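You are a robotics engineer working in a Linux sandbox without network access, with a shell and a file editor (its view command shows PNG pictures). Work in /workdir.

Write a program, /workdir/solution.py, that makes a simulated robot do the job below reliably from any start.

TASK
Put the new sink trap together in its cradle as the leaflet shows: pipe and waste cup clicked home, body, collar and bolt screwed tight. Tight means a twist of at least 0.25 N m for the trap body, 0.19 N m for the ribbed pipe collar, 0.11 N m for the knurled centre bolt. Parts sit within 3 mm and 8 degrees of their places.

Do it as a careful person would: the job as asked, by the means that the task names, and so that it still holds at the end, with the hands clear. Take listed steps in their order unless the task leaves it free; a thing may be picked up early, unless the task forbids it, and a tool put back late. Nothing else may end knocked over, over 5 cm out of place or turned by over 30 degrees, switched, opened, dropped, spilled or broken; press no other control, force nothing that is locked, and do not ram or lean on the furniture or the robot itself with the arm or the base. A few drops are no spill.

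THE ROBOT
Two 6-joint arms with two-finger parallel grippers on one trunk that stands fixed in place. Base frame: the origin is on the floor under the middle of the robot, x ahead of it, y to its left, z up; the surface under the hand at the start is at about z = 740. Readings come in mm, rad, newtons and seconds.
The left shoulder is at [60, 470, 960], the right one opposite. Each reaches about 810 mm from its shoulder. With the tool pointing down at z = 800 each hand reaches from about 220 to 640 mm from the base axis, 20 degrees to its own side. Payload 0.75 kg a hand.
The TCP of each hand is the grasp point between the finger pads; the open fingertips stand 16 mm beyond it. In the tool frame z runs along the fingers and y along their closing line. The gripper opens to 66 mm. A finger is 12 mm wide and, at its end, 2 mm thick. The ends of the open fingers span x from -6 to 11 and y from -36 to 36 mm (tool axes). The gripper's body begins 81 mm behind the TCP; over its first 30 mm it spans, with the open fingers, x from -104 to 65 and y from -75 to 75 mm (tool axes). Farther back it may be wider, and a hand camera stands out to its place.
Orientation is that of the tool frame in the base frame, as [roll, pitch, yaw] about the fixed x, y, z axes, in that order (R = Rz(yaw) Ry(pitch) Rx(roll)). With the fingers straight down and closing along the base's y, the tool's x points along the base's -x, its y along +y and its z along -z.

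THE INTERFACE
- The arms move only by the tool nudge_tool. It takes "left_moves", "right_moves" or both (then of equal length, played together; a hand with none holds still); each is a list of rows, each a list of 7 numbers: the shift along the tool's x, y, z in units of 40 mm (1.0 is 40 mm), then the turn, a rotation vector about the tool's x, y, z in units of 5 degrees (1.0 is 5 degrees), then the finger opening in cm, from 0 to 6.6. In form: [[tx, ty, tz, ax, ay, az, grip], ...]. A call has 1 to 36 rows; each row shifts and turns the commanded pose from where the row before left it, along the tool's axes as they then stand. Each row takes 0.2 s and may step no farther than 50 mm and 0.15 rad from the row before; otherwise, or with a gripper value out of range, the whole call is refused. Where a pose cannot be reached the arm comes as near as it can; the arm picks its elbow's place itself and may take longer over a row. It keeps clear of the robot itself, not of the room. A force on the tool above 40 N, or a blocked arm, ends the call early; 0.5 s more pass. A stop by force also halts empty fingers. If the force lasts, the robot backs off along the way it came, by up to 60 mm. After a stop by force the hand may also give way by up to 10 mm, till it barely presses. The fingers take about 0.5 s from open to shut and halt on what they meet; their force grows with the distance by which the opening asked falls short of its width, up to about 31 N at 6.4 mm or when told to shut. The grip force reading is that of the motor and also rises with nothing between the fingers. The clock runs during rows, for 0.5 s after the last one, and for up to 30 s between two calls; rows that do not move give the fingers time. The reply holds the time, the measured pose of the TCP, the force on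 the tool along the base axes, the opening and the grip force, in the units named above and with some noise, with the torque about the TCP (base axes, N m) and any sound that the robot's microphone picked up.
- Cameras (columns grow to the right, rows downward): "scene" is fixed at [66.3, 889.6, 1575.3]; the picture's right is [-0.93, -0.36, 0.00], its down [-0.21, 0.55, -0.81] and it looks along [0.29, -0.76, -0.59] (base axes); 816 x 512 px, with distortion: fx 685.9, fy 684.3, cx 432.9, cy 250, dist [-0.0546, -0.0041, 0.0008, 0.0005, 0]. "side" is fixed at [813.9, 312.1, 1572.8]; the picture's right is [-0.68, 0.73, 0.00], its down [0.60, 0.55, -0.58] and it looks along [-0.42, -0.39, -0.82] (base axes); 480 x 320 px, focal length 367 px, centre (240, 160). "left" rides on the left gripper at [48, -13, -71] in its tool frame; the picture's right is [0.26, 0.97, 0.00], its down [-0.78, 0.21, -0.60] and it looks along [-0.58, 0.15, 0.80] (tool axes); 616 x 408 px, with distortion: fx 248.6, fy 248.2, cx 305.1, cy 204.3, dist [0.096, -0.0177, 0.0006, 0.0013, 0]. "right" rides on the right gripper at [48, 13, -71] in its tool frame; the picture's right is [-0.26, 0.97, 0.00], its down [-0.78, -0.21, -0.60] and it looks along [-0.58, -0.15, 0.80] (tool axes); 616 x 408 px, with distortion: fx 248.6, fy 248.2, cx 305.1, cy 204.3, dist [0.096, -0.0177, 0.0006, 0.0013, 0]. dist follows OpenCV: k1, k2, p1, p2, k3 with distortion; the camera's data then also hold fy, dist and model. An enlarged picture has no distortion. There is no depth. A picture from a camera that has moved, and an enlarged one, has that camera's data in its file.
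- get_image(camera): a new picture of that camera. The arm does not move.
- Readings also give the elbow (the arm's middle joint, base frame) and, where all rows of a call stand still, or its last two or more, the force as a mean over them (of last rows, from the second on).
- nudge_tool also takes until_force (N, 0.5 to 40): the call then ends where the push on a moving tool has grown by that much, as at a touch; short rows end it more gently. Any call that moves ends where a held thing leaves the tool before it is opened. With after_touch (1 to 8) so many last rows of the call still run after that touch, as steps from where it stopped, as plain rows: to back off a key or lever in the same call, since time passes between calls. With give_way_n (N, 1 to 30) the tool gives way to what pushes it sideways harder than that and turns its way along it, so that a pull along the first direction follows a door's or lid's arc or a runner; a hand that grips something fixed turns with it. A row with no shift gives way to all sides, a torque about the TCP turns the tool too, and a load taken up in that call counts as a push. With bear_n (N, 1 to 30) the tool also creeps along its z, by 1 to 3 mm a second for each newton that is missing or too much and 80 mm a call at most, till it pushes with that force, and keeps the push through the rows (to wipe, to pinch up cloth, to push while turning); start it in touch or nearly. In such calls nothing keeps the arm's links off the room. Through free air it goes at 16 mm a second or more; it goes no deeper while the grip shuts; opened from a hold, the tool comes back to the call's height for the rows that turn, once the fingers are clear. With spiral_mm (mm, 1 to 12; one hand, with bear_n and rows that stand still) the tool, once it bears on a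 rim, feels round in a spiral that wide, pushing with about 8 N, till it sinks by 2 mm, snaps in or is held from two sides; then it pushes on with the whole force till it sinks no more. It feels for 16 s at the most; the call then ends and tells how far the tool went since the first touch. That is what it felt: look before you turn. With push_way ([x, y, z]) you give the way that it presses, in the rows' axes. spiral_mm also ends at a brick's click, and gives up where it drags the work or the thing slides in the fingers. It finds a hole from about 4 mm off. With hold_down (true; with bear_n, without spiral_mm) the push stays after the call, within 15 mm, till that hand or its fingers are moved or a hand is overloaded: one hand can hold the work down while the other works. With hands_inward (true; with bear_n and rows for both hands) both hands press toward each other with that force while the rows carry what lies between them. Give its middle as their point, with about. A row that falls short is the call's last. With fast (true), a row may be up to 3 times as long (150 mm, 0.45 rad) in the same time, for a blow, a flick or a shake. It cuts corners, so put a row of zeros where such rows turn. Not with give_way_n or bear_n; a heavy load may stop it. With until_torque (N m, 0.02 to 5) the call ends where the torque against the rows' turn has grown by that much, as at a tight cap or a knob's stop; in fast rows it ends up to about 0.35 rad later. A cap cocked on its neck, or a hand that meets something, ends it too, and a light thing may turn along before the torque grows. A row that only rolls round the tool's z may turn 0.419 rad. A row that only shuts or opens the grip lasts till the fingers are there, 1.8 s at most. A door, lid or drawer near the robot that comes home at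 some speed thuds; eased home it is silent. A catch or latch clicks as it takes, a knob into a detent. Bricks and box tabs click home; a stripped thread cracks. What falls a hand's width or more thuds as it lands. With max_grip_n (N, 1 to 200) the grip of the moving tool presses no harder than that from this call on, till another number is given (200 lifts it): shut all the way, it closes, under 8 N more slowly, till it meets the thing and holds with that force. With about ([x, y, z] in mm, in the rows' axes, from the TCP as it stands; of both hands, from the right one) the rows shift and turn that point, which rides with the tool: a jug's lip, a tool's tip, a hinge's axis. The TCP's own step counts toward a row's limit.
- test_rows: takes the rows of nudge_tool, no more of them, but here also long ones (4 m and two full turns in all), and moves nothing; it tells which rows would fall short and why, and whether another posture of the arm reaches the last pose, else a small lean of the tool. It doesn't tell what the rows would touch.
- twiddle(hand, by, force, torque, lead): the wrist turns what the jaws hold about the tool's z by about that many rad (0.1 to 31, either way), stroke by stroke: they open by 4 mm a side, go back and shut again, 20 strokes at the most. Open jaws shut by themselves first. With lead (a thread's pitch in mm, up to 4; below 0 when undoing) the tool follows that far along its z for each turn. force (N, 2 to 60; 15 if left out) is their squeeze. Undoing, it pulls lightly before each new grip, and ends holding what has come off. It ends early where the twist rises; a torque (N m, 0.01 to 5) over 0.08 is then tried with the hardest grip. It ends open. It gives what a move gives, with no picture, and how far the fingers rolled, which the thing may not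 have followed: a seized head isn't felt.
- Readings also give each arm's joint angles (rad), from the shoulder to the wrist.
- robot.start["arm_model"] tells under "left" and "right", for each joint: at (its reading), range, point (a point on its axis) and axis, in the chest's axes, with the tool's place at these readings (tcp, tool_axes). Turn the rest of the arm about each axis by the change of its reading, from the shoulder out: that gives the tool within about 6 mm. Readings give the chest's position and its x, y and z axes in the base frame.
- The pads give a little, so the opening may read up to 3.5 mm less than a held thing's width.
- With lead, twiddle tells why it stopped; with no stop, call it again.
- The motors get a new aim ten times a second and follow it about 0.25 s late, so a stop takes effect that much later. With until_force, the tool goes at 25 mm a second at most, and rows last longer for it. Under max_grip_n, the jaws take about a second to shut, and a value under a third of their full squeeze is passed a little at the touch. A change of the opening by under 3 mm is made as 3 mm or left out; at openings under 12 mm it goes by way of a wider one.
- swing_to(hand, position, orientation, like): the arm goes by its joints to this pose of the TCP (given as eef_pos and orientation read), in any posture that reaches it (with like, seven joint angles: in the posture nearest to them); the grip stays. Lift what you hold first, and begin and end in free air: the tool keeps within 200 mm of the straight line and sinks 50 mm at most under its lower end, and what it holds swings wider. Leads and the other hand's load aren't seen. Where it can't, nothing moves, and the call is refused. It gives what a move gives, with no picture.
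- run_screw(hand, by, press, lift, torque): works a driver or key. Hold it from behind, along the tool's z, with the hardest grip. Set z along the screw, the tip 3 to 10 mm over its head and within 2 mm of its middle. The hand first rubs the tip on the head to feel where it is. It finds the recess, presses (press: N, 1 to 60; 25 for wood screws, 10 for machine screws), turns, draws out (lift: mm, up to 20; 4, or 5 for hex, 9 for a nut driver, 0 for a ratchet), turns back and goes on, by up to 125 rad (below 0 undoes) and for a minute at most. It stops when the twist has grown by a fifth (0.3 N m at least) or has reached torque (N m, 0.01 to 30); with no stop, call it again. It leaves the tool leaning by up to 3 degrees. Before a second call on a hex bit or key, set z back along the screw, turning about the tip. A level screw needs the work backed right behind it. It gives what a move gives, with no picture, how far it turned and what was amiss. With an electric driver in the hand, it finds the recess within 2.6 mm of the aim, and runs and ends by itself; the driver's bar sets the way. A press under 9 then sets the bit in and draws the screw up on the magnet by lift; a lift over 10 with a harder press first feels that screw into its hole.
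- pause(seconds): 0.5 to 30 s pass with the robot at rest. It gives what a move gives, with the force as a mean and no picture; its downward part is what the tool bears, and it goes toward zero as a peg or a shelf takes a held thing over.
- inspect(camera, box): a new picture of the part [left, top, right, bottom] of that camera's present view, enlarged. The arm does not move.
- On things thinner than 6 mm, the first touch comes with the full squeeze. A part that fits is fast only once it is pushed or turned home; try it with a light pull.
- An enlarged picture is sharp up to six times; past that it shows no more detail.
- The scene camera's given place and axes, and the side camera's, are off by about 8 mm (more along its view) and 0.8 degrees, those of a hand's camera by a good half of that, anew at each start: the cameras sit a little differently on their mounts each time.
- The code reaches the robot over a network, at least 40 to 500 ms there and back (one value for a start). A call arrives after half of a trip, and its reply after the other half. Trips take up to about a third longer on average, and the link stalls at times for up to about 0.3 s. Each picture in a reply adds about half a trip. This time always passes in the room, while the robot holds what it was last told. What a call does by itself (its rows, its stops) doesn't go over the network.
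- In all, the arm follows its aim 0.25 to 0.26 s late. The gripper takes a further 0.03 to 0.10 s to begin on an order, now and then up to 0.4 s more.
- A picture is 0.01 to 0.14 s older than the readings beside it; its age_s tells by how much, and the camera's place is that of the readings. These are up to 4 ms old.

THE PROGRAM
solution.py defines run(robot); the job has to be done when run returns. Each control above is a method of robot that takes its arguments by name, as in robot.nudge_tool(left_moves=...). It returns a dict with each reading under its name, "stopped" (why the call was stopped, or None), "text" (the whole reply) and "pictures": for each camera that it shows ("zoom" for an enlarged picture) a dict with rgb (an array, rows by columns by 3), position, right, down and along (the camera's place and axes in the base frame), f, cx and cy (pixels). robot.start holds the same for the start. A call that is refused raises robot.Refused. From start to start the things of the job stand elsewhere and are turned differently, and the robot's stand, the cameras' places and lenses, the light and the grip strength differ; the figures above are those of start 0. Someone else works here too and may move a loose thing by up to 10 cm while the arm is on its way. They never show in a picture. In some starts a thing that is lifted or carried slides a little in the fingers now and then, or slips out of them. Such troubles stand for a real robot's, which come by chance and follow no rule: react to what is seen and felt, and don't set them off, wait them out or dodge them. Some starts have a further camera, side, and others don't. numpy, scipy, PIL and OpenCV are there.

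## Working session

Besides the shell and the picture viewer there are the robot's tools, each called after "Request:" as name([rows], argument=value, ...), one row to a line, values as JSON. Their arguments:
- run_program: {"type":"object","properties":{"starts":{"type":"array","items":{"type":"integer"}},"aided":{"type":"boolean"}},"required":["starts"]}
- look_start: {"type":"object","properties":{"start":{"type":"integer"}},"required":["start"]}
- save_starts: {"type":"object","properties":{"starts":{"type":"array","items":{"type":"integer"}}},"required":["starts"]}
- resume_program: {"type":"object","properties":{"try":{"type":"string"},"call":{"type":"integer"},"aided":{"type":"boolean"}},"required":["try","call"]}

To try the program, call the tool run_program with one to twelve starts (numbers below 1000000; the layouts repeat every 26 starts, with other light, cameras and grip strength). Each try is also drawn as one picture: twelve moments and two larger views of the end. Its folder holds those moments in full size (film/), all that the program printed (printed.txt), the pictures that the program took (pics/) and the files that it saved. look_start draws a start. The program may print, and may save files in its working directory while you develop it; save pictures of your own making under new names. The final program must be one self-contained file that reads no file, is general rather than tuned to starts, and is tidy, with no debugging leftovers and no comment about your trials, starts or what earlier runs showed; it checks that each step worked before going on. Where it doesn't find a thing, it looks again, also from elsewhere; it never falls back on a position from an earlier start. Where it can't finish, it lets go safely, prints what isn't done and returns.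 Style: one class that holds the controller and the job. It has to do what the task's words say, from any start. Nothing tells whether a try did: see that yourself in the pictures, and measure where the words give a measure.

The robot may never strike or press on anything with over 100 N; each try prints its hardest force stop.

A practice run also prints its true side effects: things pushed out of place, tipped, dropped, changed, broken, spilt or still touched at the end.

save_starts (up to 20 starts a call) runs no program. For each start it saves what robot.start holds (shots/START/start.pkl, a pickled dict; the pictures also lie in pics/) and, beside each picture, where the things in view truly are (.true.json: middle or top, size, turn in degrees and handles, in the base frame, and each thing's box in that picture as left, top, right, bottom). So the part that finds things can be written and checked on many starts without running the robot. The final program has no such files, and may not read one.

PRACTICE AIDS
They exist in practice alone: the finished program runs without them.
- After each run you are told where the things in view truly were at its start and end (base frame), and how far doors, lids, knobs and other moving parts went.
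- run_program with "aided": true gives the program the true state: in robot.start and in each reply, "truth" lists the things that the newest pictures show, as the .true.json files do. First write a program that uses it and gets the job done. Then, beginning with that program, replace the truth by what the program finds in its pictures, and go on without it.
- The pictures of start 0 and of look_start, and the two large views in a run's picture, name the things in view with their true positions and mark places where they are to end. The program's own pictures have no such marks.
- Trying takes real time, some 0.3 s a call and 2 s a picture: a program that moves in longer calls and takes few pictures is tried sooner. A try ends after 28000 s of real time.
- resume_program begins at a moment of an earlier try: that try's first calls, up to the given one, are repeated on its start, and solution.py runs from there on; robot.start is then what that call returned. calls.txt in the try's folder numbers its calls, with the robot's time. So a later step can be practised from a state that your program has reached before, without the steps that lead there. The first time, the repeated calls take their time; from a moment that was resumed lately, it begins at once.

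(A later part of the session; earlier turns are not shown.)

```bash
cd /workdir; ls; wc -l src/* dev/*.py; cat src/a_geom.py src/b_vision.py src/c_fit.py
```

```text
dev
pics
runs
shots
solution.py
src
start0
   97 src/a_geom.py
  240 src/b_vision.py
  136 src/c_fit.py
   75 src/d_parts.py
  117 src/e_arm.py
  348 src/f_control.py
   28 src/g_job.py
   38 dev/bundle.py
   27 dev/common.py
   76 dev/kin.py
   66 dev/lab.py
   39 dev/shapes0.py
   11 dev/sheet.py
    7 dev/t.py
   35 dev/t_finger.py
   38 dev/t_kin0.py
   36 dev/t_kin1.py
   20 dev/t_kin2.py
   16 dev/t_kin3.py
   35 dev/t_kin4.py
   17 dev/t_parts.py
 1502 total
import itertools
from types import SimpleNamespace as Record

import cv2
import numpy as np
from scipy.spatial.transform import Rotation

DEG = np.pi / 180
X, Y, Z = np.eye(3)


# ---------------------------------------------------------------- poses (4 x 4 matrices, or arrays of them)

def turn(vector):
    """Rotation matrix of a rotation vector."""
    vector = np.asarray(vector, float)
    return Rotation.from_rotvec(vector.reshape(-1, 3)).as_matrix().reshape(vector.shape + (3,))


def turn_vector(matrix):
    return Rotation.from_matrix(matrix[:3, :3]).as_rotvec()


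def pose(place=(0, 0, 0), axes=np.eye(3)):
    place = np.asarray(place, float)
    result = np.zeros(np.broadcast_shapes(place.shape[:-1], axes.shape[:-2]) + (4, 4))
    result[..., :3, :3], result[..., :3, 3], result[..., 3, 3] = axes, place, 1
    return result


def spun(axis, angles):
    """Poses that turn about an axis through the origin."""
    return pose(axes=turn(np.multiply.outer(angles, axis)))


def inverse(a):
    return np.linalg.inv(a)


def carry(a, points):
    return np.asarray(points, float) @ a[:3, :3].T + a[:3, 3]


def shifted(a, by):
    return pose(a[..., :3, 3] + by, a[..., :3, :3])


def turned(a, vector, about):
    return pose(about, turn(vector)) @ shifted(a, -about)


def norm(v):
    return np.sqrt((np.asarray(v) ** 2).sum(-1))


def unit(v):
    return v / np.maximum(norm(v), 1e-9)[..., None]


def wrap(angle):
    return (angle + np.pi) % (2 * np.pi) - np.pi


def swing(a, b):
    """The shortest turn that takes the direction a to the direction b."""
    axis = np.cross(a, b)
    if norm(axis) < 1e-9 and a @ b < 0:
        return np.pi * unit(np.cross(a, X if abs(a[0]) < 0.7 else Y))
    return unit(axis) * np.arctan2(norm(axis), a @ b)


def heading(v):
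    return np.arctan2(v[..., 1], v[..., 0])


def lean(a):
    """The angle between a pose's z axis and the vertical."""
    return np.arccos(np.clip(a[..., 2, 2], -1, 1))


def difference(a, b):
    """The shift and the turn that lead from the pose a to the pose b."""
    return np.r_[b[:3, 3] - a[:3, 3], turn_vector(b[:3, :3] @ a[:3, :3].T)]


def straight(a, b, step):
    """Poses on the straight way from a to b, a step (mm) or a quarter of as many degrees apart."""
    change = difference(a, b)
    count = int(max(norm(change[:3]), norm(change[3:]) / DEG * 4) / step) + 1
    share = np.arange(1, count + 1)[:, None] / count
    return pose(a[:3, 3] + share * change[:3], turn(share * change[3:]) @ a[:3, :3])


def leverage(frame, about):
    """The shift and turn at a point that come of a small shift and turn of a frame along its own axes."""
    axes = frame[:3, :3]
    return np.block([[axes, np.cross(axes.T, about - frame[:3, 3]).T], [np.zeros((3, 3)), axes]])


# ---------------------------------------------------------------- solids and their outlines

def lathe(section, colour, at=np.eye(4)):
    """A solid of revolution. The section runs counter-clockwise through (radius, height, marks);
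    'c' marks a crease that shows as an edge, 'x' a face after it whose outline is not to be trusted."""
    corners = np.array([c[:2] for c in section], float)
    marks = [c[2] if len(c) > 2 else '' for c in section]
    sides = np.roll(corners, -1, 0) - corners
    middle = np.array([0, (corners[:, 1].min() + corners[:, 1].max()) / 2])
    return Record(corners=corners, sides=sides, normals=unit(sides[:, ::-1] * (1, -1)), planes=None,
                  crease=np.array(['c' in m for m in marks]), plain=np.array(['x' not in m for m in marks]),
                  middle=middle[1] * Z, radius=norm(corners - middle).max(), at=at, colour=colour, hides=True)


def prism(bottom, top, colour, skip=(), hides=True):
    """A convex solid between two polygons; skip names the edges ('bottom', 'top', 'side') that don't show."""
    bottom, top = np.array(bottom, float), np.array(top, float)
    n, middle = len(bottom), (bottom.mean(0) + top.mean(0)) / 2
    faces = [(bottom[i], bottom[(i + 1) % n], top[i]) for i in range(n)] + [bottom[:3], top[:3]]
    normals = unit(np.array([np.cross(b - a, c - a) for a, b, c in faces]))
    normals *= np.sign([normal @ (face[0] - middle) for normal, face in zip(normals, faces)])[:, None]
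    edges = [edge for i in range(n) for name, *edge in (('bottom', bottom[i], bottom[(i + 1) % n], i, n),
                                                        ('top', top[i], top[(i + 1) % n], i, n + 1),
                                                        ('side', bottom[i], top[i], i, (i - 1) % n))
             if name not in skip]
    return Record(normals=normals, planes=np.array([normal @ face[0] for normal, face in zip(normals, faces)]),
                  edges=edges, middle=middle, radius=norm(np.r_[bottom, top] - middle).max(),
                  at=np.eye(4), colour=colour, hides=hides)


def subdivide(counts):
    """For lines cut into so many pieces each: every piece's line and the share of it at its middle."""
    which = np.repeat(np.arange(len(counts)), counts)
    return which, (np.arange(len(which)) - (np.cumsum(counts) - counts)[which] + 0.5) / counts[which]


def prism_outline(solid, eye, spacing):
    """Points, tangents and outward normals of a prism's contour, in its own frame, and that they are contour."""
    if not solid.edges:
        return np.zeros((0, 10))
    a, b, first, second = map(np.array, zip(*solid.edges))
    facing = solid.normals @ eye > solid.planes
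    i, share = subdivide((norm(b - a) / spacing + 2).astype(int) * (facing[first] != facing[second]))
    return np.c_[a[i] + share[:, None] * (b - a)[i], unit(b - a)[i],
                 unit(solid.normals[first] + solid.normals[second])[i], np.ones(len(i))]


def lathe_outline(solid, eye, spacing):
    """Points, tangents and outward normals of a lathe's edges, in its own frame, and whether they are contour."""
    away, bearing = np.hypot(*eye[:2]) + 1e-6, heading(eye)
    r, z = solid.corners.T
    after, before = solid.normals, np.roll(solid.normals, 1, 0)
    shown = (r > 0) & (solid.crease | (solid.plain & np.roll(solid.plain, 1)))
    i, share = subdivide((2 * np.pi * r / spacing + 6).astype(int) * shown)
    angle = 2 * np.pi * share
    front = [n[i, 0] * (away * np.cos(angle) - r[i]) + n[i, 1] * (eye[2] - z[i]) > 0 for n in (before, after)]
    contour = (front[0] != front[1]) & (before[:, 0] * after[:, 1] > before[:, 1] * after[:, 0])[i]
    keep = contour | (front[0] & front[1] & solid.crease[i])
    i, angle, contour = i[keep], angle[keep] + bearing, contour[keep]
    c, s, out = np.cos(angle), np.sin(angle), unit(before + after)[i]
    rows = [np.stack([r[i] * c, r[i] * s, z[i], -s, c, 0 * c, out[:, 0] * c, out[:, 0] * s, out[:, 1], contour], 1)]
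    cosine = (r - after[:, 1] * (eye[2] - z) / np.maximum(after[:, 0], 0.05)) / away
    shown = solid.plain & (after[:, 0] > 0.05) & (np.abs(cosine) < 1)
    i, share = subdivide((norm(solid.sides) / spacing + 0.5).astype(int) * shown)
    flat = np.stack([solid.corners[i] + share[:, None] * solid.sides[i], unit(solid.sides)[i], after[i]], 1)
    for side in (1, -1):
        angle = bearing + side * np.arccos(cosine[i])[:, None]
        vectors = np.stack([flat[..., 0] * np.cos(angle), flat[..., 0] * np.sin(angle), flat[..., 1]], -1)
        rows.append(np.c_[vectors.reshape(-1, 9), np.ones(len(i))])
    return np.concatenate(rows)


def blocked(solid, points, eye):
    """Which of the points the solid hides from the eye, all in the solid's frame."""
    rays = eye - points
    with np.errstate(divide='ignore', invalid='ignore'):
        if solid.planes is not None:
            slope = rays @ solid.normals.T
            cut = (solid.planes - points @ solid.normals.T) / slope
            enter = np.where(slope < 0, cut, 0).max(1, initial=0)
            return enter < np.where(slope > 0, cut, 1).min(1, initial=1)
        rise = np.where(np.abs(solid.sides[:, 1]) < 1e-3, 1e-3, solid.sides[:, 1])
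        taper, height = solid.sides[:, 0] / rise, points[:, 2:] - solid.corners[:, 1]
        r, growth = solid.corners[:, 0] + taper * height, taper * rays[:, 2:]
        a = (rays[:, :2] ** 2).sum(1)[:, None] - growth ** 2
        b = (rays[:, :2] * points[:, :2]).sum(1)[:, None] - r * growth
        root = np.sqrt(b * b - a * ((points[:, :2] ** 2).sum(1)[:, None] - r * r))
        hit = np.zeros(len(points), bool)
        for t in ((root - b) / a, (-root - b) / a):
            share = (height + t * rays[:, 2:]) / rise
            hit |= ((t > 0) & (t < 1) & (share >= 0) & (share <= 1)).any(1)
    return hit


def in_sight(points, eye, solids):
    """Which of the points none of the solids hides from the eye."""
    free = np.ones(len(points), bool)
    if len(solids) and len(points):
        middles = np.array([carry(solid.at, solid.middle) for solid in solids]) - eye
        radii = np.array([solid.radius for solid in solids])
        radii *= [solid.hides for solid in solids]
        along = unit(points - eye) @ middles.T
        near = ((middles ** 2).sum(1) - along ** 2 < radii ** 2) & (along - radii < norm(points - eye)[:, None])
        for k in np.flatnonzero(near.any(0)):
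            chosen, back = near[:, k] & free, inverse(solids[k].at)
            free[chosen] = ~blocked(solids[k], carry(back, points[chosen]), carry(back, eye))
    return free


def placed(solids, at):
    """Copies of the solids, moved by a pose."""
    return [Record(**{**vars(solid), 'at': at @ solid.at}) for solid in solids]


def outline(solids, view, apart, others=()):
    """The edge points, so many pixels or mm apart, that the view should show of the solids, with the others in the way."""
    eye, rows = view.pose[:3, 3], []
    for solid in solids:
        spacing = apart * max(0.6, pixel_size(view, carry(solid.at, solid.middle)))
        part = (lathe_outline if solid.planes is None else prism_outline)(solid, carry(inverse(solid.at), eye), spacing)
        vectors = (part[:, :9].reshape(-1, 3) @ solid.at[:3, :3].T).reshape(-1, 9)
        vectors[:, :3] += solid.at[:3, 3]
        rows.append(np.c_[vectors, part[:, 9], np.full(len(part), solid.colour)])
    rows = np.concatenate(rows)
    rows = rows[in_sight(rows[:, :3] + 0.1 * rows[:, 6:9], eye, solids)]
    whole = len(rows)
    rows = rows[in_picture(view, rows[:, :3], 3)]
    rows = rows[in_sight(rows[:, :3] + 0.7 * rows[:, 6:9], eye, others)]
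    points = rows[:, :3]
    pixels, ahead, outside = project(view, np.array([points, points + 0.1 * rows[:, 3:6], points + 0.1 * rows[:, 6:9]]))
    across = unit(ahead - pixels)[:, ::-1] * (1, -1)
    across *= np.where(((outside - pixels) * across).sum(1) < 0, -1, 1)[:, None]
    return Record(points=points, pixels=pixels, across=across, contour=rows[:, 9] > 0,
                  colours=rows[:, 10].astype(int), whole=whole)


# ---------------------------------------------------------------- pictures

WHITE, STEEL, RED, BLUE, BLACK, BRASS, TEAL, CHROME = range(8)


def make_view(picture):
    axes = Rotation.from_matrix(np.c_[picture['right'], picture['down'], picture['along']]).as_matrix()
    given = pose(picture['position'], axes)
    lens = np.zeros(5) if picture.get('dist') is None else np.asarray(picture['dist'], float)
    return Record(given=given, pose=given, focal=np.array([picture['f'], picture.get('fy') or picture['f']]),
                  centre=np.array([picture['cx'], picture['cy']]) - 0.5, lens=lens,
                  rgb=np.asarray(picture['rgb'])[..., :3].astype(np.float32), cache={},
                  size=np.array(np.shape(picture['rgb'])[1::-1]))


def project(view, points):
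    local = carry(inverse(view.pose), points)
    flat = np.clip(local[..., :2] / np.maximum(local[..., 2:], 1e-3), -20, 20)
    if view.lens.any():
        k1, k2, p1, p2, k3 = view.lens
        x, y = flat[..., 0], flat[..., 1]
        r2 = np.minimum(x * x + y * y, 3.0)
        gain = 1 + r2 * (k1 + r2 * (k2 + r2 * k3))
        flat = np.stack([x * gain + 2 * p1 * x * y + p2 * (r2 + 2 * x * x),
                         y * gain + p1 * (r2 + 2 * y * y) + 2 * p2 * x * y], -1)
    return flat * view.focal + view.centre


def in_picture(view, points, border=0):
    pixels = project(view, points)
    ahead = (points - view.pose[:3, 3]) @ view.pose[:3, 2] > 10
    return ahead & (pixels > border).all(-1) & (pixels < view.size - 1 - border).all(-1)


def ground(view, pixels, height):
    """Where the lines of sight through the pixels meet a level plane."""
    camera = np.array([[view.focal[0], 0, view.centre[0]], [0, view.focal[1], view.centre[1]], [0, 0, 1]])
    flat = cv2.undistortPoints(np.asarray(pixels, float).reshape(-1, 1, 2), camera, view.lens)[:, 0]
    rays = np.c_[flat, np.ones(len(flat))] @ view.pose[:3, :3].T
    return view.pose[:3, 3] + rays * ((height - view.pose[2, 3]) / np.minimum(rays[:, 2:], -1e-3))


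def likeness(rgb, colour):
    """How well, from 0 to 1, the pixels suit a material."""
    r, g, b = np.moveaxis(np.log(rgb + 12), -1, 0)
    light, cool = (r + g + b) / 3, (g + b) / 2 - r
    if colour in (WHITE, STEEL):
        fit = np.minimum((0.42 - np.abs(cool)) / 0.2, (light - (3.9 if colour == WHITE else 3.6)) / 0.5)
    elif colour == RED:
        fit = (r - np.maximum(g, b) - 0.15) / 0.3
    elif colour == BLUE:
        fit = (b - np.maximum(g, r) - 0.2) / 0.25
    elif colour == BLACK:
        fit = np.minimum((0.3 - cool) / 0.15, (4.6 - light) / 0.4)
    elif colour == BRASS:
        fit = ((r + g) / 2 - b - 0.15) / 0.3
    elif colour == TEAL:
        fit = np.minimum((cool - 0.15) / 0.15, (0.35 - np.abs(b - g)) / 0.1)
    else:
        fit = np.ones_like(light)
    return np.clip(fit, 0, 1)


def smoothed(view, blur):
    key = round(np.log2(blur) * 2)
    if key not in view.cache:
        view.cache[key] = cv2.GaussianBlur(view.rgb, (0, 0), 2 ** (key / 2))
    return view.cache[key]


def sample(image, pixels):
    return cv2.remap(image, pixels.astype(np.float32), None, cv2.INTER_LINEAR, borderMode=cv2.BORDER_REPLICATE)


def edge_strength(view, edges, step, reach):
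    """The strength, from 0 to 1, of a suitable edge at each step along each point's normal, and its raw slope."""
    image = smoothed(view, max(0.5, 0.6 * step))
    offsets = step * np.arange(-reach - 3, reach + 2)
    line = edges.pixels[:, None] + offsets[:, None] * edges.across[:, None]
    sideways = step * edges.across[:, None, ::-1] * (1, -1)
    strips = [sample(image, line + k * sideways) for k in (-1.2, 0, 1.2)]
    rgb = sum(strips) / 3
    tone = np.sqrt(rgb + 8)
    slope = norm(tone[:, 4:] - tone[:, 2:-2])
    stray = norm(np.sqrt(strips[0] + 8) - np.sqrt(strips[2] + 8))[:, 3:-1]
    strength = np.maximum(slope - 0.6 * stray, 0) ** 2
    strength = strength / (strength + 0.5 ** 2)
    for colour in set(edges.colours):
        chosen = (edges.colours == colour) & edges.contour
        strength[chosen] *= 0.15 + 0.85 * likeness(rgb[chosen, 1:-3], colour)
    return strength, norm(rgb[:, 4:] - rgb[:, 2:-2])


def motion(view, edges, about):
    """Pixels that each edge point moves for a shift and a turn of its solid about a point."""
    flow = np.stack([project(view, edges.points + 0.01 * axis) - edges.pixels for axis in (X, Y, Z)], -1) / 0.01
    return np.concatenate([flow, np.cross((edges.points - about)[:, None], flow)], -1)


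def pixel_size(view, point):
    """The width of a pixel at the point, in mm."""
    return norm(point - view.pose[:3, 3]) / view.focal[0]


# ---------------------------------------------------------------- fitting solids to pictures

def edge_maps(view, step):
    """The picture at a coarser step, and its edge strength across each of eight directions."""
    key = ('maps', step)
    if key not in view.cache:
        size = np.maximum(view.size // step, 4).astype(int)
        image = smoothed(view, max(0.5, 0.5 * step))
        rgb = cv2.warpAffine(image, np.array([[1 / step, 0, 0], [0, 1 / step, 0]]), tuple(size))
        tone = np.sqrt(rgb + 8)
        dx, dy = (cv2.Sobel(tone, cv2.CV_32F, *order) / 4 for order in ((1, 0), (0, 1)))
        slopes = np.array([norm(dx * np.cos(a) + dy * np.sin(a)) for a in np.arange(8) * np.pi / 8], np.float32)
        maps = np.maximum(slopes - 0.8 * np.roll(slopes, 4, 0), 0) ** 2
        maps = 0.6 * maps / (maps + 0.6 ** 2) + 0.4 * maps / (maps + 3.0 ** 2)
        maps[:, [0, -1]] = maps[:, :, [0, -1]] = 0.15
        view.cache[key] = rgb, maps
    return view.cache[key]


def match(view, edges, pixels, step):
    """The mean edge strength for each of many placings (first axis) of the edge points."""
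    rgb, maps = edge_maps(view, step)
    height, width = maps.shape[1:]

    def index(at):
        at = np.rint(at / step).astype(np.int32)
        return np.clip(at[..., 1], 0, height - 1) * width + np.clip(at[..., 0], 0, width - 1)

    direction = np.rint(np.arctan2(edges.across[:, 1], edges.across[:, 0]) / (np.pi / 8)).astype(int) % 8
    strength = maps.ravel()[direction * height * width + index(pixels)]
    for colour in set(edges.colours):
        key = ('like', step, colour)
        if key not in view.cache:
            view.cache[key] = (0.15 + 0.85 * likeness(rgb, colour)).ravel()
        chosen = edges.colours == colour
        inside = pixels[:, chosen] - 1.3 * step * edges.across[chosen] * edges.contour[chosen, None]
        strength[:, chosen] *= view.cache[key][index(inside)]
    return strength.mean(1)


def moved(at, change, about):
    return shifted(turned(at, change[3:], about), change[:3])


def freedom(shift, tilt, spin=0.0, axes=np.eye(3)):
    """Columns of one standard deviation each: shifts in mm and turns in degrees along the given axes."""
    result = np.zeros((6, 6))
    result[:3, :3] = axes * shift
    result[3:, 3:] = axes * (np.r_[np.ones(2) * tilt, spin] * DEG)
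    return result


def search(solids, at, view, loose, about, others, count=3):
    """The few most promising changes of pose within the freedom, by random trials that close in on the best."""
    size = pixel_size(view, about)
    edges = outline(placed(solids, at), view, 4, others)
    if len(edges.points) < 12:
        return []
    flow = motion(view, edges, about) @ loose
    spread, mix = np.linalg.svd((flow * edges.across[..., None]).sum(1) / np.sqrt(len(flow)), full_matrices=False)[1:]
    if spread[0] < max(0.7, 0.25 / size):
        return []
    loose, flow = loose @ mix.T, (flow @ mix.T).reshape(-1, 6).astype(np.float32)
    random = np.random.default_rng(0)
    fine = 2 ** max(0, round(np.log2(0.6 / size)))
    coarse = int(np.clip(2 ** round(np.log2(max(spread[0] / 5, 1))), fine, max(fine, 2 ** int(np.log2(2.6 / size + 1)))))

    def rate(trials, step):
        pixels = edges.pixels.astype(np.float32) + (trials.astype(np.float32) @ flow.T).reshape(len(trials), -1, 2)
        return match(view, edges, pixels, step) - 0.004 * (trials ** 2).sum(1)

    number = int(np.clip(np.prod(np.maximum(3 * spread / coarse, 1)), 200, 5000))
    trials = random.normal(size=(number, 6)) * np.where(spread > 0.4 * spread[0], 1.3, 0.9)
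    trials[0] = 0
    for step, keep in ((coarse, 30), (coarse, 16), (max(fine, coarse // 2), 8), (fine, 6)):
        trials, best = trials[np.argsort(-rate(trials, step))], []
        while len(trials) and len(best) < min(keep, number // 40):
            best.append(trials[0])
            trials = trials[norm((trials - trials[0]) * spread) > step]
        jitter = random.normal(size=(len(best), 40, 6)) * np.minimum(0.7 * step / np.maximum(spread, 1e-6), 0.6)
        jitter[:, 0] = 0
        tried = np.array(best)[:, None] + jitter
        scores = rate(tried.reshape(-1, 6), step).reshape(len(best), -1)
        trials = np.take_along_axis(tried, np.argsort(-scores, 1)[:, :3, None], 1).reshape(-1, 6)
    return [loose @ trial for trial in best[:count]]


def refine(solids, at, views, loose, about, others, start, widths):
    """Least squares on the nearest edges, within narrowing widths (mm)."""
    state = np.linalg.lstsq(loose, start, rcond=1e-6)[0]
    result = Record(pose=at, change=np.zeros(6), score=0.0, count=0, seen=0.0, spread=loose @ loose.T, strain=0.0)
    for width in widths:
        now = moved(at, loose @ state, about)
        pivot = about + (loose @ state)[:3]
        batches, whole = [], 0
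        for view in views:
            size = pixel_size(view, pivot)
            edges = outline(placed(solids, now), view, 2.5, others)
            whole += edges.whole
            if len(edges.points):
                step = max(0.8, 0.55 * width / size)
                strength, slope = edge_strength(view, edges, step, 6)
                left, middle, right = slope[:, :-2], slope[:, 1:-1], slope[:, 2:]
                peak = (middle >= left) & (middle > right)
                where = np.arange(-5, 6) + np.where(peak, (left - right) / np.minimum(2 * (left - 2 * middle + right), -1e-6), 0)
                weight = peak * strength[:, 1:-1]
                batches.append(((motion(view, edges, pivot) * edges.across[..., None]).sum(1) @ loose / step,
                                where, weight, weight * np.sqrt(middle / (slope.max(1, keepdims=True) + 1e-6))))
        if sum(len(batch[0]) for batch in batches) < 12:
            return result
        slopes, where, strength, weight = (np.concatenate(column) for column in zip(*batches))
        rows, change = np.arange(len(where)), np.zeros(6)
        for sigma in (2.2, 1.6, 1.2, 0.9, 0.9):
            miss = where - (slopes @ change)[:, None]
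            votes = weight * np.exp(-0.5 * (miss / sigma) ** 2)
            pick = votes.argmax(1)
            trust = votes[rows, pick] * 0.25
            normal = slopes.T @ (slopes * trust[:, None]) + np.eye(6)
            change = np.linalg.solve(normal, slopes.T @ (trust * where[rows, pick]) - state)
        state = state + change
        support = (strength * np.exp(-0.5 * (miss / 1.0) ** 2)).max(1)
        result = Record(pose=moved(at, loose @ state, about), change=loose @ state, score=float(support.mean()),
                        count=len(rows), seen=len(rows) / max(whole, 1), strain=float(state @ state),
                        spread=loose @ np.linalg.solve(normal, loose.T))
    return result


def fit(solids, at, views, loose, centre=(0, 0, 0), others=()):
    """The pose near a guess at which the solids' outline best suits the views."""
    about = carry(at, centre)
    starts = [np.zeros(6)] + search(solids, at, views[0], loose, about, others)
    rough = [refine(solids, at, views, loose, about, others, start, (0.9, 0.5)) for start in starts]
    best = max(rough, key=lambda r: r.score - 0.004 * r.strain)
    return refine(solids, at, views, loose, about, others, best.change, (0.5, 0.3, 0.2))
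```

```bash
cd /workdir; cat src/d_parts.py src/e_arm.py
```

```text
# ---------------------------------------------------------------- the things, in mm, each from its foot

TABLE_Z, BOARD_Z = 740.0, 750.0


def ring(outer, inner, height, colour):
    return [lathe([(inner, 0), (outer, 0), (outer, height), (inner, height)], colour)]


def block(low, high, colour, **options):
    plan = [(low[0], low[1]), (high[0], low[1]), (high[0], high[1]), (low[0], high[1])]
    return prism([(*p, low[2]) for p in plan], [(*p, high[2]) for p in plan], colour, **options)


def fingers(gap):
    """Both fingers at an opening, in the tool's frame."""
    def section(side, z, x0, x1, y0, y1):
        return [(x, side * (gap / 2 + y), z) for x, y in ((x0, y0), (x1, y0), (x1, y1), (x0, y1))]
    return [prism(section(side, -26, -16.2, 16.8, 4.0, 19.4), section(side, 16, -1.9, 8.05, 0.2, 2.0), BLACK,
                  skip=('bottom',)) for side in (1, -1)]


SHAPES = {
    'bowl': [lathe([(0, 0), (29, 0), (29, 40, 'c'), (24.5, 40), (24.5, 45, 'x'), (24.3, 55), (23.6, 56, 'c'),
                    (21.4, 56, 'c'), (21.4, 37), (26, 36), (26, 3), (0, 3)], WHITE)],
    'seal': ring(29.5, 25.4, 3.5, RED),
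    'body': [lathe([(25, 0), (29.5, 0), (29.5, 16, 'c'), (28, 16), (28, 54.3), (20.4, 63), (20.4, 69, 'x'),
                    (20.2, 79), (19.8, 80, 'c'), (16.4, 80, 'c'), (16.4, 60.4), (25, 53)], WHITE),
             lathe([(17.1, 20), (17.1, 44, 'x'), (17.4, 57.4), (17, 58.6, 'c'), (14.4, 58.6, 'c'), (14.4, 20)], WHITE,
                   pose((0, 0, 37.3), turn(90 * DEG * Y)))],
    'pipe': [lathe([(13.4, 0), (14.7, 0), (16, 1.3), (16, 93.7), (14.7, 95), (13.4, 95, 'c')], STEEL)],
    'washer': ring(20, 16.5, 6.5, BLUE),
    'collar': [lathe([(21, 0), (25.5, 0), (25.5, 21), (24.9, 22.3), (23.6, 22.8), (16.4, 22.8, 'c'), (16.4, 19.7),
                      (21, 19.7)], WHITE)],
    'cup': [lathe([(16.4, 0), (20.5, 0), (20.5, 24.6), (29, 30, 'c'), (29, 44, 'c'), (24.5, 44), (24.5, 47, 'c'),
                   (21.9, 47, 'c'), (21.9, 20), (8, 20), (8, 34, 'c'), (3.5, 34, 'c'), (3.5, 20), (0, 20), (0, 18),
                   (16.4, 18)], WHITE)],
    'gasket': ring(29.5, 25.1, 4.5, BLACK),
    'flange': [lathe([(3.9, 0), (19.5, 0), (21.4, 12.6), (30, 12.6), (30, 14, 'c'), (20.3, 14, 'c'), (19, 2.6),
                      (3.9, 2.6, 'c')], CHROME)],
    'bolt': [lathe([(0, 0), (3, 0), (3, 11), (8, 11), (9, 12), (9, 37.5), (7.8, 40), (0, 40)], BRASS)],
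    'stopper': [lathe([(9.5, 0), (14.2, 0), (14.2, 12), (27, 12), (27, 18.4, 'c'), (20, 21.6), (0, 22), (0, 12),
                       (9.5, 12)], CHROME)],
}

# For each part in the leaflet's order: the height and the width at which it is gripped, how far along the fingers
# it lies then, the height of its foot above the board in the finished trap, and how far it slides to get there.
PARTS = {
    'seal': Record(height=1.75, width=59, depth=11, seat=40, way=16),
    'body': Record(height=71, width=41, depth=6, seat=43, way=13),
    'pipe': Record(height=80, width=32, depth=4, seat=100, way=23),
    'washer': Record(height=3.25, width=40, depth=10, seat=123, way=72),
    'collar': Record(height=13, width=52, depth=8, seat=110, way=85),
    'cup': Record(height=37, width=58, depth=7, seat=177, way=18),
    'gasket': Record(height=2.25, width=59, depth=11, seat=221, way=3),
    'flange': Record(height=13.3, width=60, depth=10, seat=213, way=13),
    'bolt': Record(height=30, width=18, depth=9, seat=205, way=22),
    'stopper': Record(height=15.2, width=54, depth=9, seat=233, way=12),
}
TILTS, AZIMUTHS = np.arange(0, 66, 5) * DEG, np.arange(0, 360, 7.5) * DEG

# The board's frame has its origin under the cradle's middle and its long side along y.
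BOARD_LOW, BOARD_HIGH = np.array([-210, -360, -10]), np.array([120, 360, 0])
BOARD = [block(BOARD_LOW, BOARD_HIGH, TEAL, skip=('side',), hides=False)]
RAILS = {'seal': (-125, 140, 34, 14), 'washer': (10, 160, 24, 9), 'gasket': (-130, -175, 34, 14)}
RAIL_HEIGHT = 9.0
FITTINGS = ring(46, 30, 20, TEAL) + placed(ring(9, 3.5, 10, TEAL), pose((-5, -160, 0))) + [
    block((x - length, y + side * apart - 2, 0), (x + length, y + side * apart + 2, RAIL_HEIGHT), TEAL, hides=False)
    for x, y, length, apart in RAILS.values() for side in (1, -1)]
# The table, and the room behind the board that is kept free for the leaflet.
SURROUNDINGS = [block((-260, -900, -60), (600, 900, -10), WHITE, hides=False),
                prism([(140, -500, -10), (600, -500, -10), (600, 500, -10), (140, 500, -10)],
                      [(260, -500, 280), (600, -500, 280), (600, 500, 280), (260, 500, 280)], WHITE, hides=False)]


# ---------------------------------------------------------------- the arms

HANDS = ('left', 'right')
OTHER = {'left': 'right', 'right': 'left'}
SHOULDERS = {'left': pose((60, 470, 960)), 'right': pose((60, -470, 960))}
JOINT_SIGNS = {'left': np.array([-1, 1, 1, -1, 1, -1]), 'right': np.ones(6)}
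JOINTS = (((0, 0, 0), Z), ((0, 0, 0), Y), ((60, 0, 300), Y), ((0, 0, 300), Z), ((0, 0, 0), Y), ((0, 0, 0), Z))
UPPER_ARM, CRANK, FOREARM, WRIST = np.hypot(60, 300), np.arctan2(60, 300), 300.0, 199.8
# The limits keep the elbow from stretching out and the wrist from straightening, where the arm loses its way.
LOWEST = np.array([-2.2, -1.6, CRANK + 0.27, -2.95, 0.17, -2.95])
HIGHEST = np.array([2.2, 1.15, 2.9, 2.95, 2.1, 2.95])
OPEN = 66.0


def links(q):
    """The frames of the six joints and of the tool, from the shoulder."""
    frames = [np.eye(4)]
    for (offset, axis), angles in zip(JOINTS, np.moveaxis(q, -1, 0)):
        frames.append(frames[-1] @ pose(offset) @ spun(axis, angles))
    return frames[1:] + [frames[-1] @ pose(WRIST * Z)]


def postures(tools):
    """The joint angles for poses of the tool given from the shoulder. What is too far gets a stretched elbow."""
    wrist = tools[..., :3, 3] - WRIST * tools[..., :3, 2]
    span = np.minimum(norm(wrist), UPPER_ARM + FOREARM)
    slope = np.arctan2(norm(wrist[..., :2]), wrist[..., 2])
    upper, lower = (np.arccos(np.clip((a * a + span * span - b * b) / (2 * a * span), -1, 1))
                    for a, b in ((UPPER_ARM, FOREARM), (FOREARM, UPPER_ARM)))
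    rest = spun(Y, -slope - lower) @ spun(Z, -heading(wrist)) @ tools
    return np.stack([heading(wrist), slope - upper - CRANK, upper + lower + CRANK, heading(rest[..., :3, 2]),
                     lean(rest), np.arctan2(rest[..., 2, 1], -rest[..., 2, 0])], -1)


def leeway(q):
    """How far the joint nearest to its limit is from it."""
    return np.minimum(q - LOWEST, HIGHEST - q).min(-1)


def slack(q, sides):
    """How far a joint's aim lies from its angle: the sag under the arm's weight, and the friction that the joint
    has to overcome toward the side (-1 to 1) to which it is moving."""
    frames = links(q)
    elbow, wrist, tool = (norm(frames[i][..., :2, 3]) * np.sign(np.cos(heading(frames[i][..., :3, 3]) - q[..., 0]))
                          for i in (2, 4, 6))
    load = (7.6 * elbow + 8.3 * wrist + 3.75 * tool) / 1000
    sag, friction = np.zeros_like(q), np.ones_like(q) * (2.7, 8.0, 6.5, 2.5, 2.7, 2.5)
    sag[..., 1], sag[..., 2] = -5.5 - 2.85 * load, -6
    friction[..., 1] += 1.6 * load
    return (sag + friction * sides) / 1000


def tool_axes(azimuth, tilt):
    """The tool pointing down, tilted toward an azimuth, with its camera on the lower side."""
    return spun(Z, azimuth) @ spun(Y, np.pi - np.asarray(tilt))


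def hand_balls(hand, gap):
    """Balls (x, y, z, radius) that cover the hand, in the tool's frame; the fingers come first."""
    balls = []
    for z, radius in ((15, 1), (10, 1.6), (3, 2.6), (-6, 3.8), (-18, 5.5), (-32, 8), (-50, 10), (-68, 10)):
        back = 16 - max(z, -50)
        for x, side in itertools.product((-2.5 - 0.34 * back + radius, 8.5 + 0.3 * back - radius), (1, -1)):
            balls.append((x, side * (gap / 2 + 0.06 * back + radius), z, radius))
    side = -1 if hand == 'left' else 1
    balls += [(0, y, -91, 22) for y in np.linspace(-62, 62, 6)]
    balls += [(53, 14 * side, -79, 15), (33, 10 * side, -95, 12), (0, 0, -125, 31), (0, 0, -165, 35), (0, 0, -200, 38),
              (-50, 0, -125, 22), (-82, 0, -120, 33)]
    return np.array(balls)


def hand_solids(hand, gap):
    """What of the hand can get in a camera's way, in the tool's frame."""
    def section(side, z, x0, x1, y0, y1):
        return [(x, side * (gap / 2 + y), z) for x, y in ((x0, y0), (x1, y0), (x1, y1), (x0, y1))]
    solids = [prism(section(side, -75, -34, 32, 6, 38), section(side, 16.5, -2.4, 8.6, 0, 2.4), BLACK) for side in (1, -1)]
    return solids + [block((-20, -78, -105), (20, 78, -75), BLACK), block((-32, -32, -230), (32, 32, -105), BLACK),
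                     block((-115, -25, -155), (-32, 25, -90), BLACK), block((20, -28, -105), (68, 28, -76), BLACK)]


def outer_points(solids):
    """Points round the outer corners of lathes."""
    circle = np.linspace(0, 2 * np.pi, 10, endpoint=False)
    points = []
    for solid in solids:
        outer = (solid.normals[:, 0] > 0.3) & (norm(solid.sides) > 1.3)
        heights = {(r, z) for start, side in zip(solid.corners[outer], solid.sides[outer])
                   for r, z in start + np.linspace(0, 1, int(norm(side) / 30) + 2)[:, None] * side}
        points += [carry(solid.at, np.c_[r * np.cos(circle), r * np.sin(circle), z + 0 * circle]) for r, z in heights]
    return np.concatenate(points)


def clearance(balls, solids, far=60.0):
    """How far each ball (x, y, z, radius) is from the nearest solid, lathes taken as filled; far at the most."""
    flat = balls.reshape(-1, 4)
    result = np.full(len(flat), far)
    for solid in solids:
        near = norm(flat[:, :3] - carry(solid.at, solid.middle)) - flat[:, 3] < solid.radius + result
        points = carry(inverse(solid.at), flat[near, :3])
        if solid.planes is not None:
            away = (points @ solid.normals.T - solid.planes).max(1)
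        else:
            outer = solid.normals[:, 0] > 0.05
            (r, z), (dr, dz) = solid.corners[outer].T, solid.sides[outer].T
            out = norm(points[:, :2])[:, None] - r - dr * np.clip((points[:, 2:] - z) / dz, 0, 1)
            up = np.maximum(z - points[:, 2:], points[:, 2:] - z - dz)
            away = (np.hypot(np.maximum(out, 0), np.maximum(up, 0)) + np.minimum(np.maximum(out, up), 0)).min(1)
        result[near] = np.minimum(result[near], away - flat[near, 3])
    return result.reshape(balls.shape[:-1])


def balls_at(poses, balls):
    """Balls given in a frame, at each of its poses."""
    places = balls[:, :3] @ np.swapaxes(poses[..., :3, :3], -1, -2) + poses[..., None, :3, 3]
    return np.concatenate([places, np.broadcast_to(balls[:, 3:], places.shape[:-1] + (1,))], -1)
```

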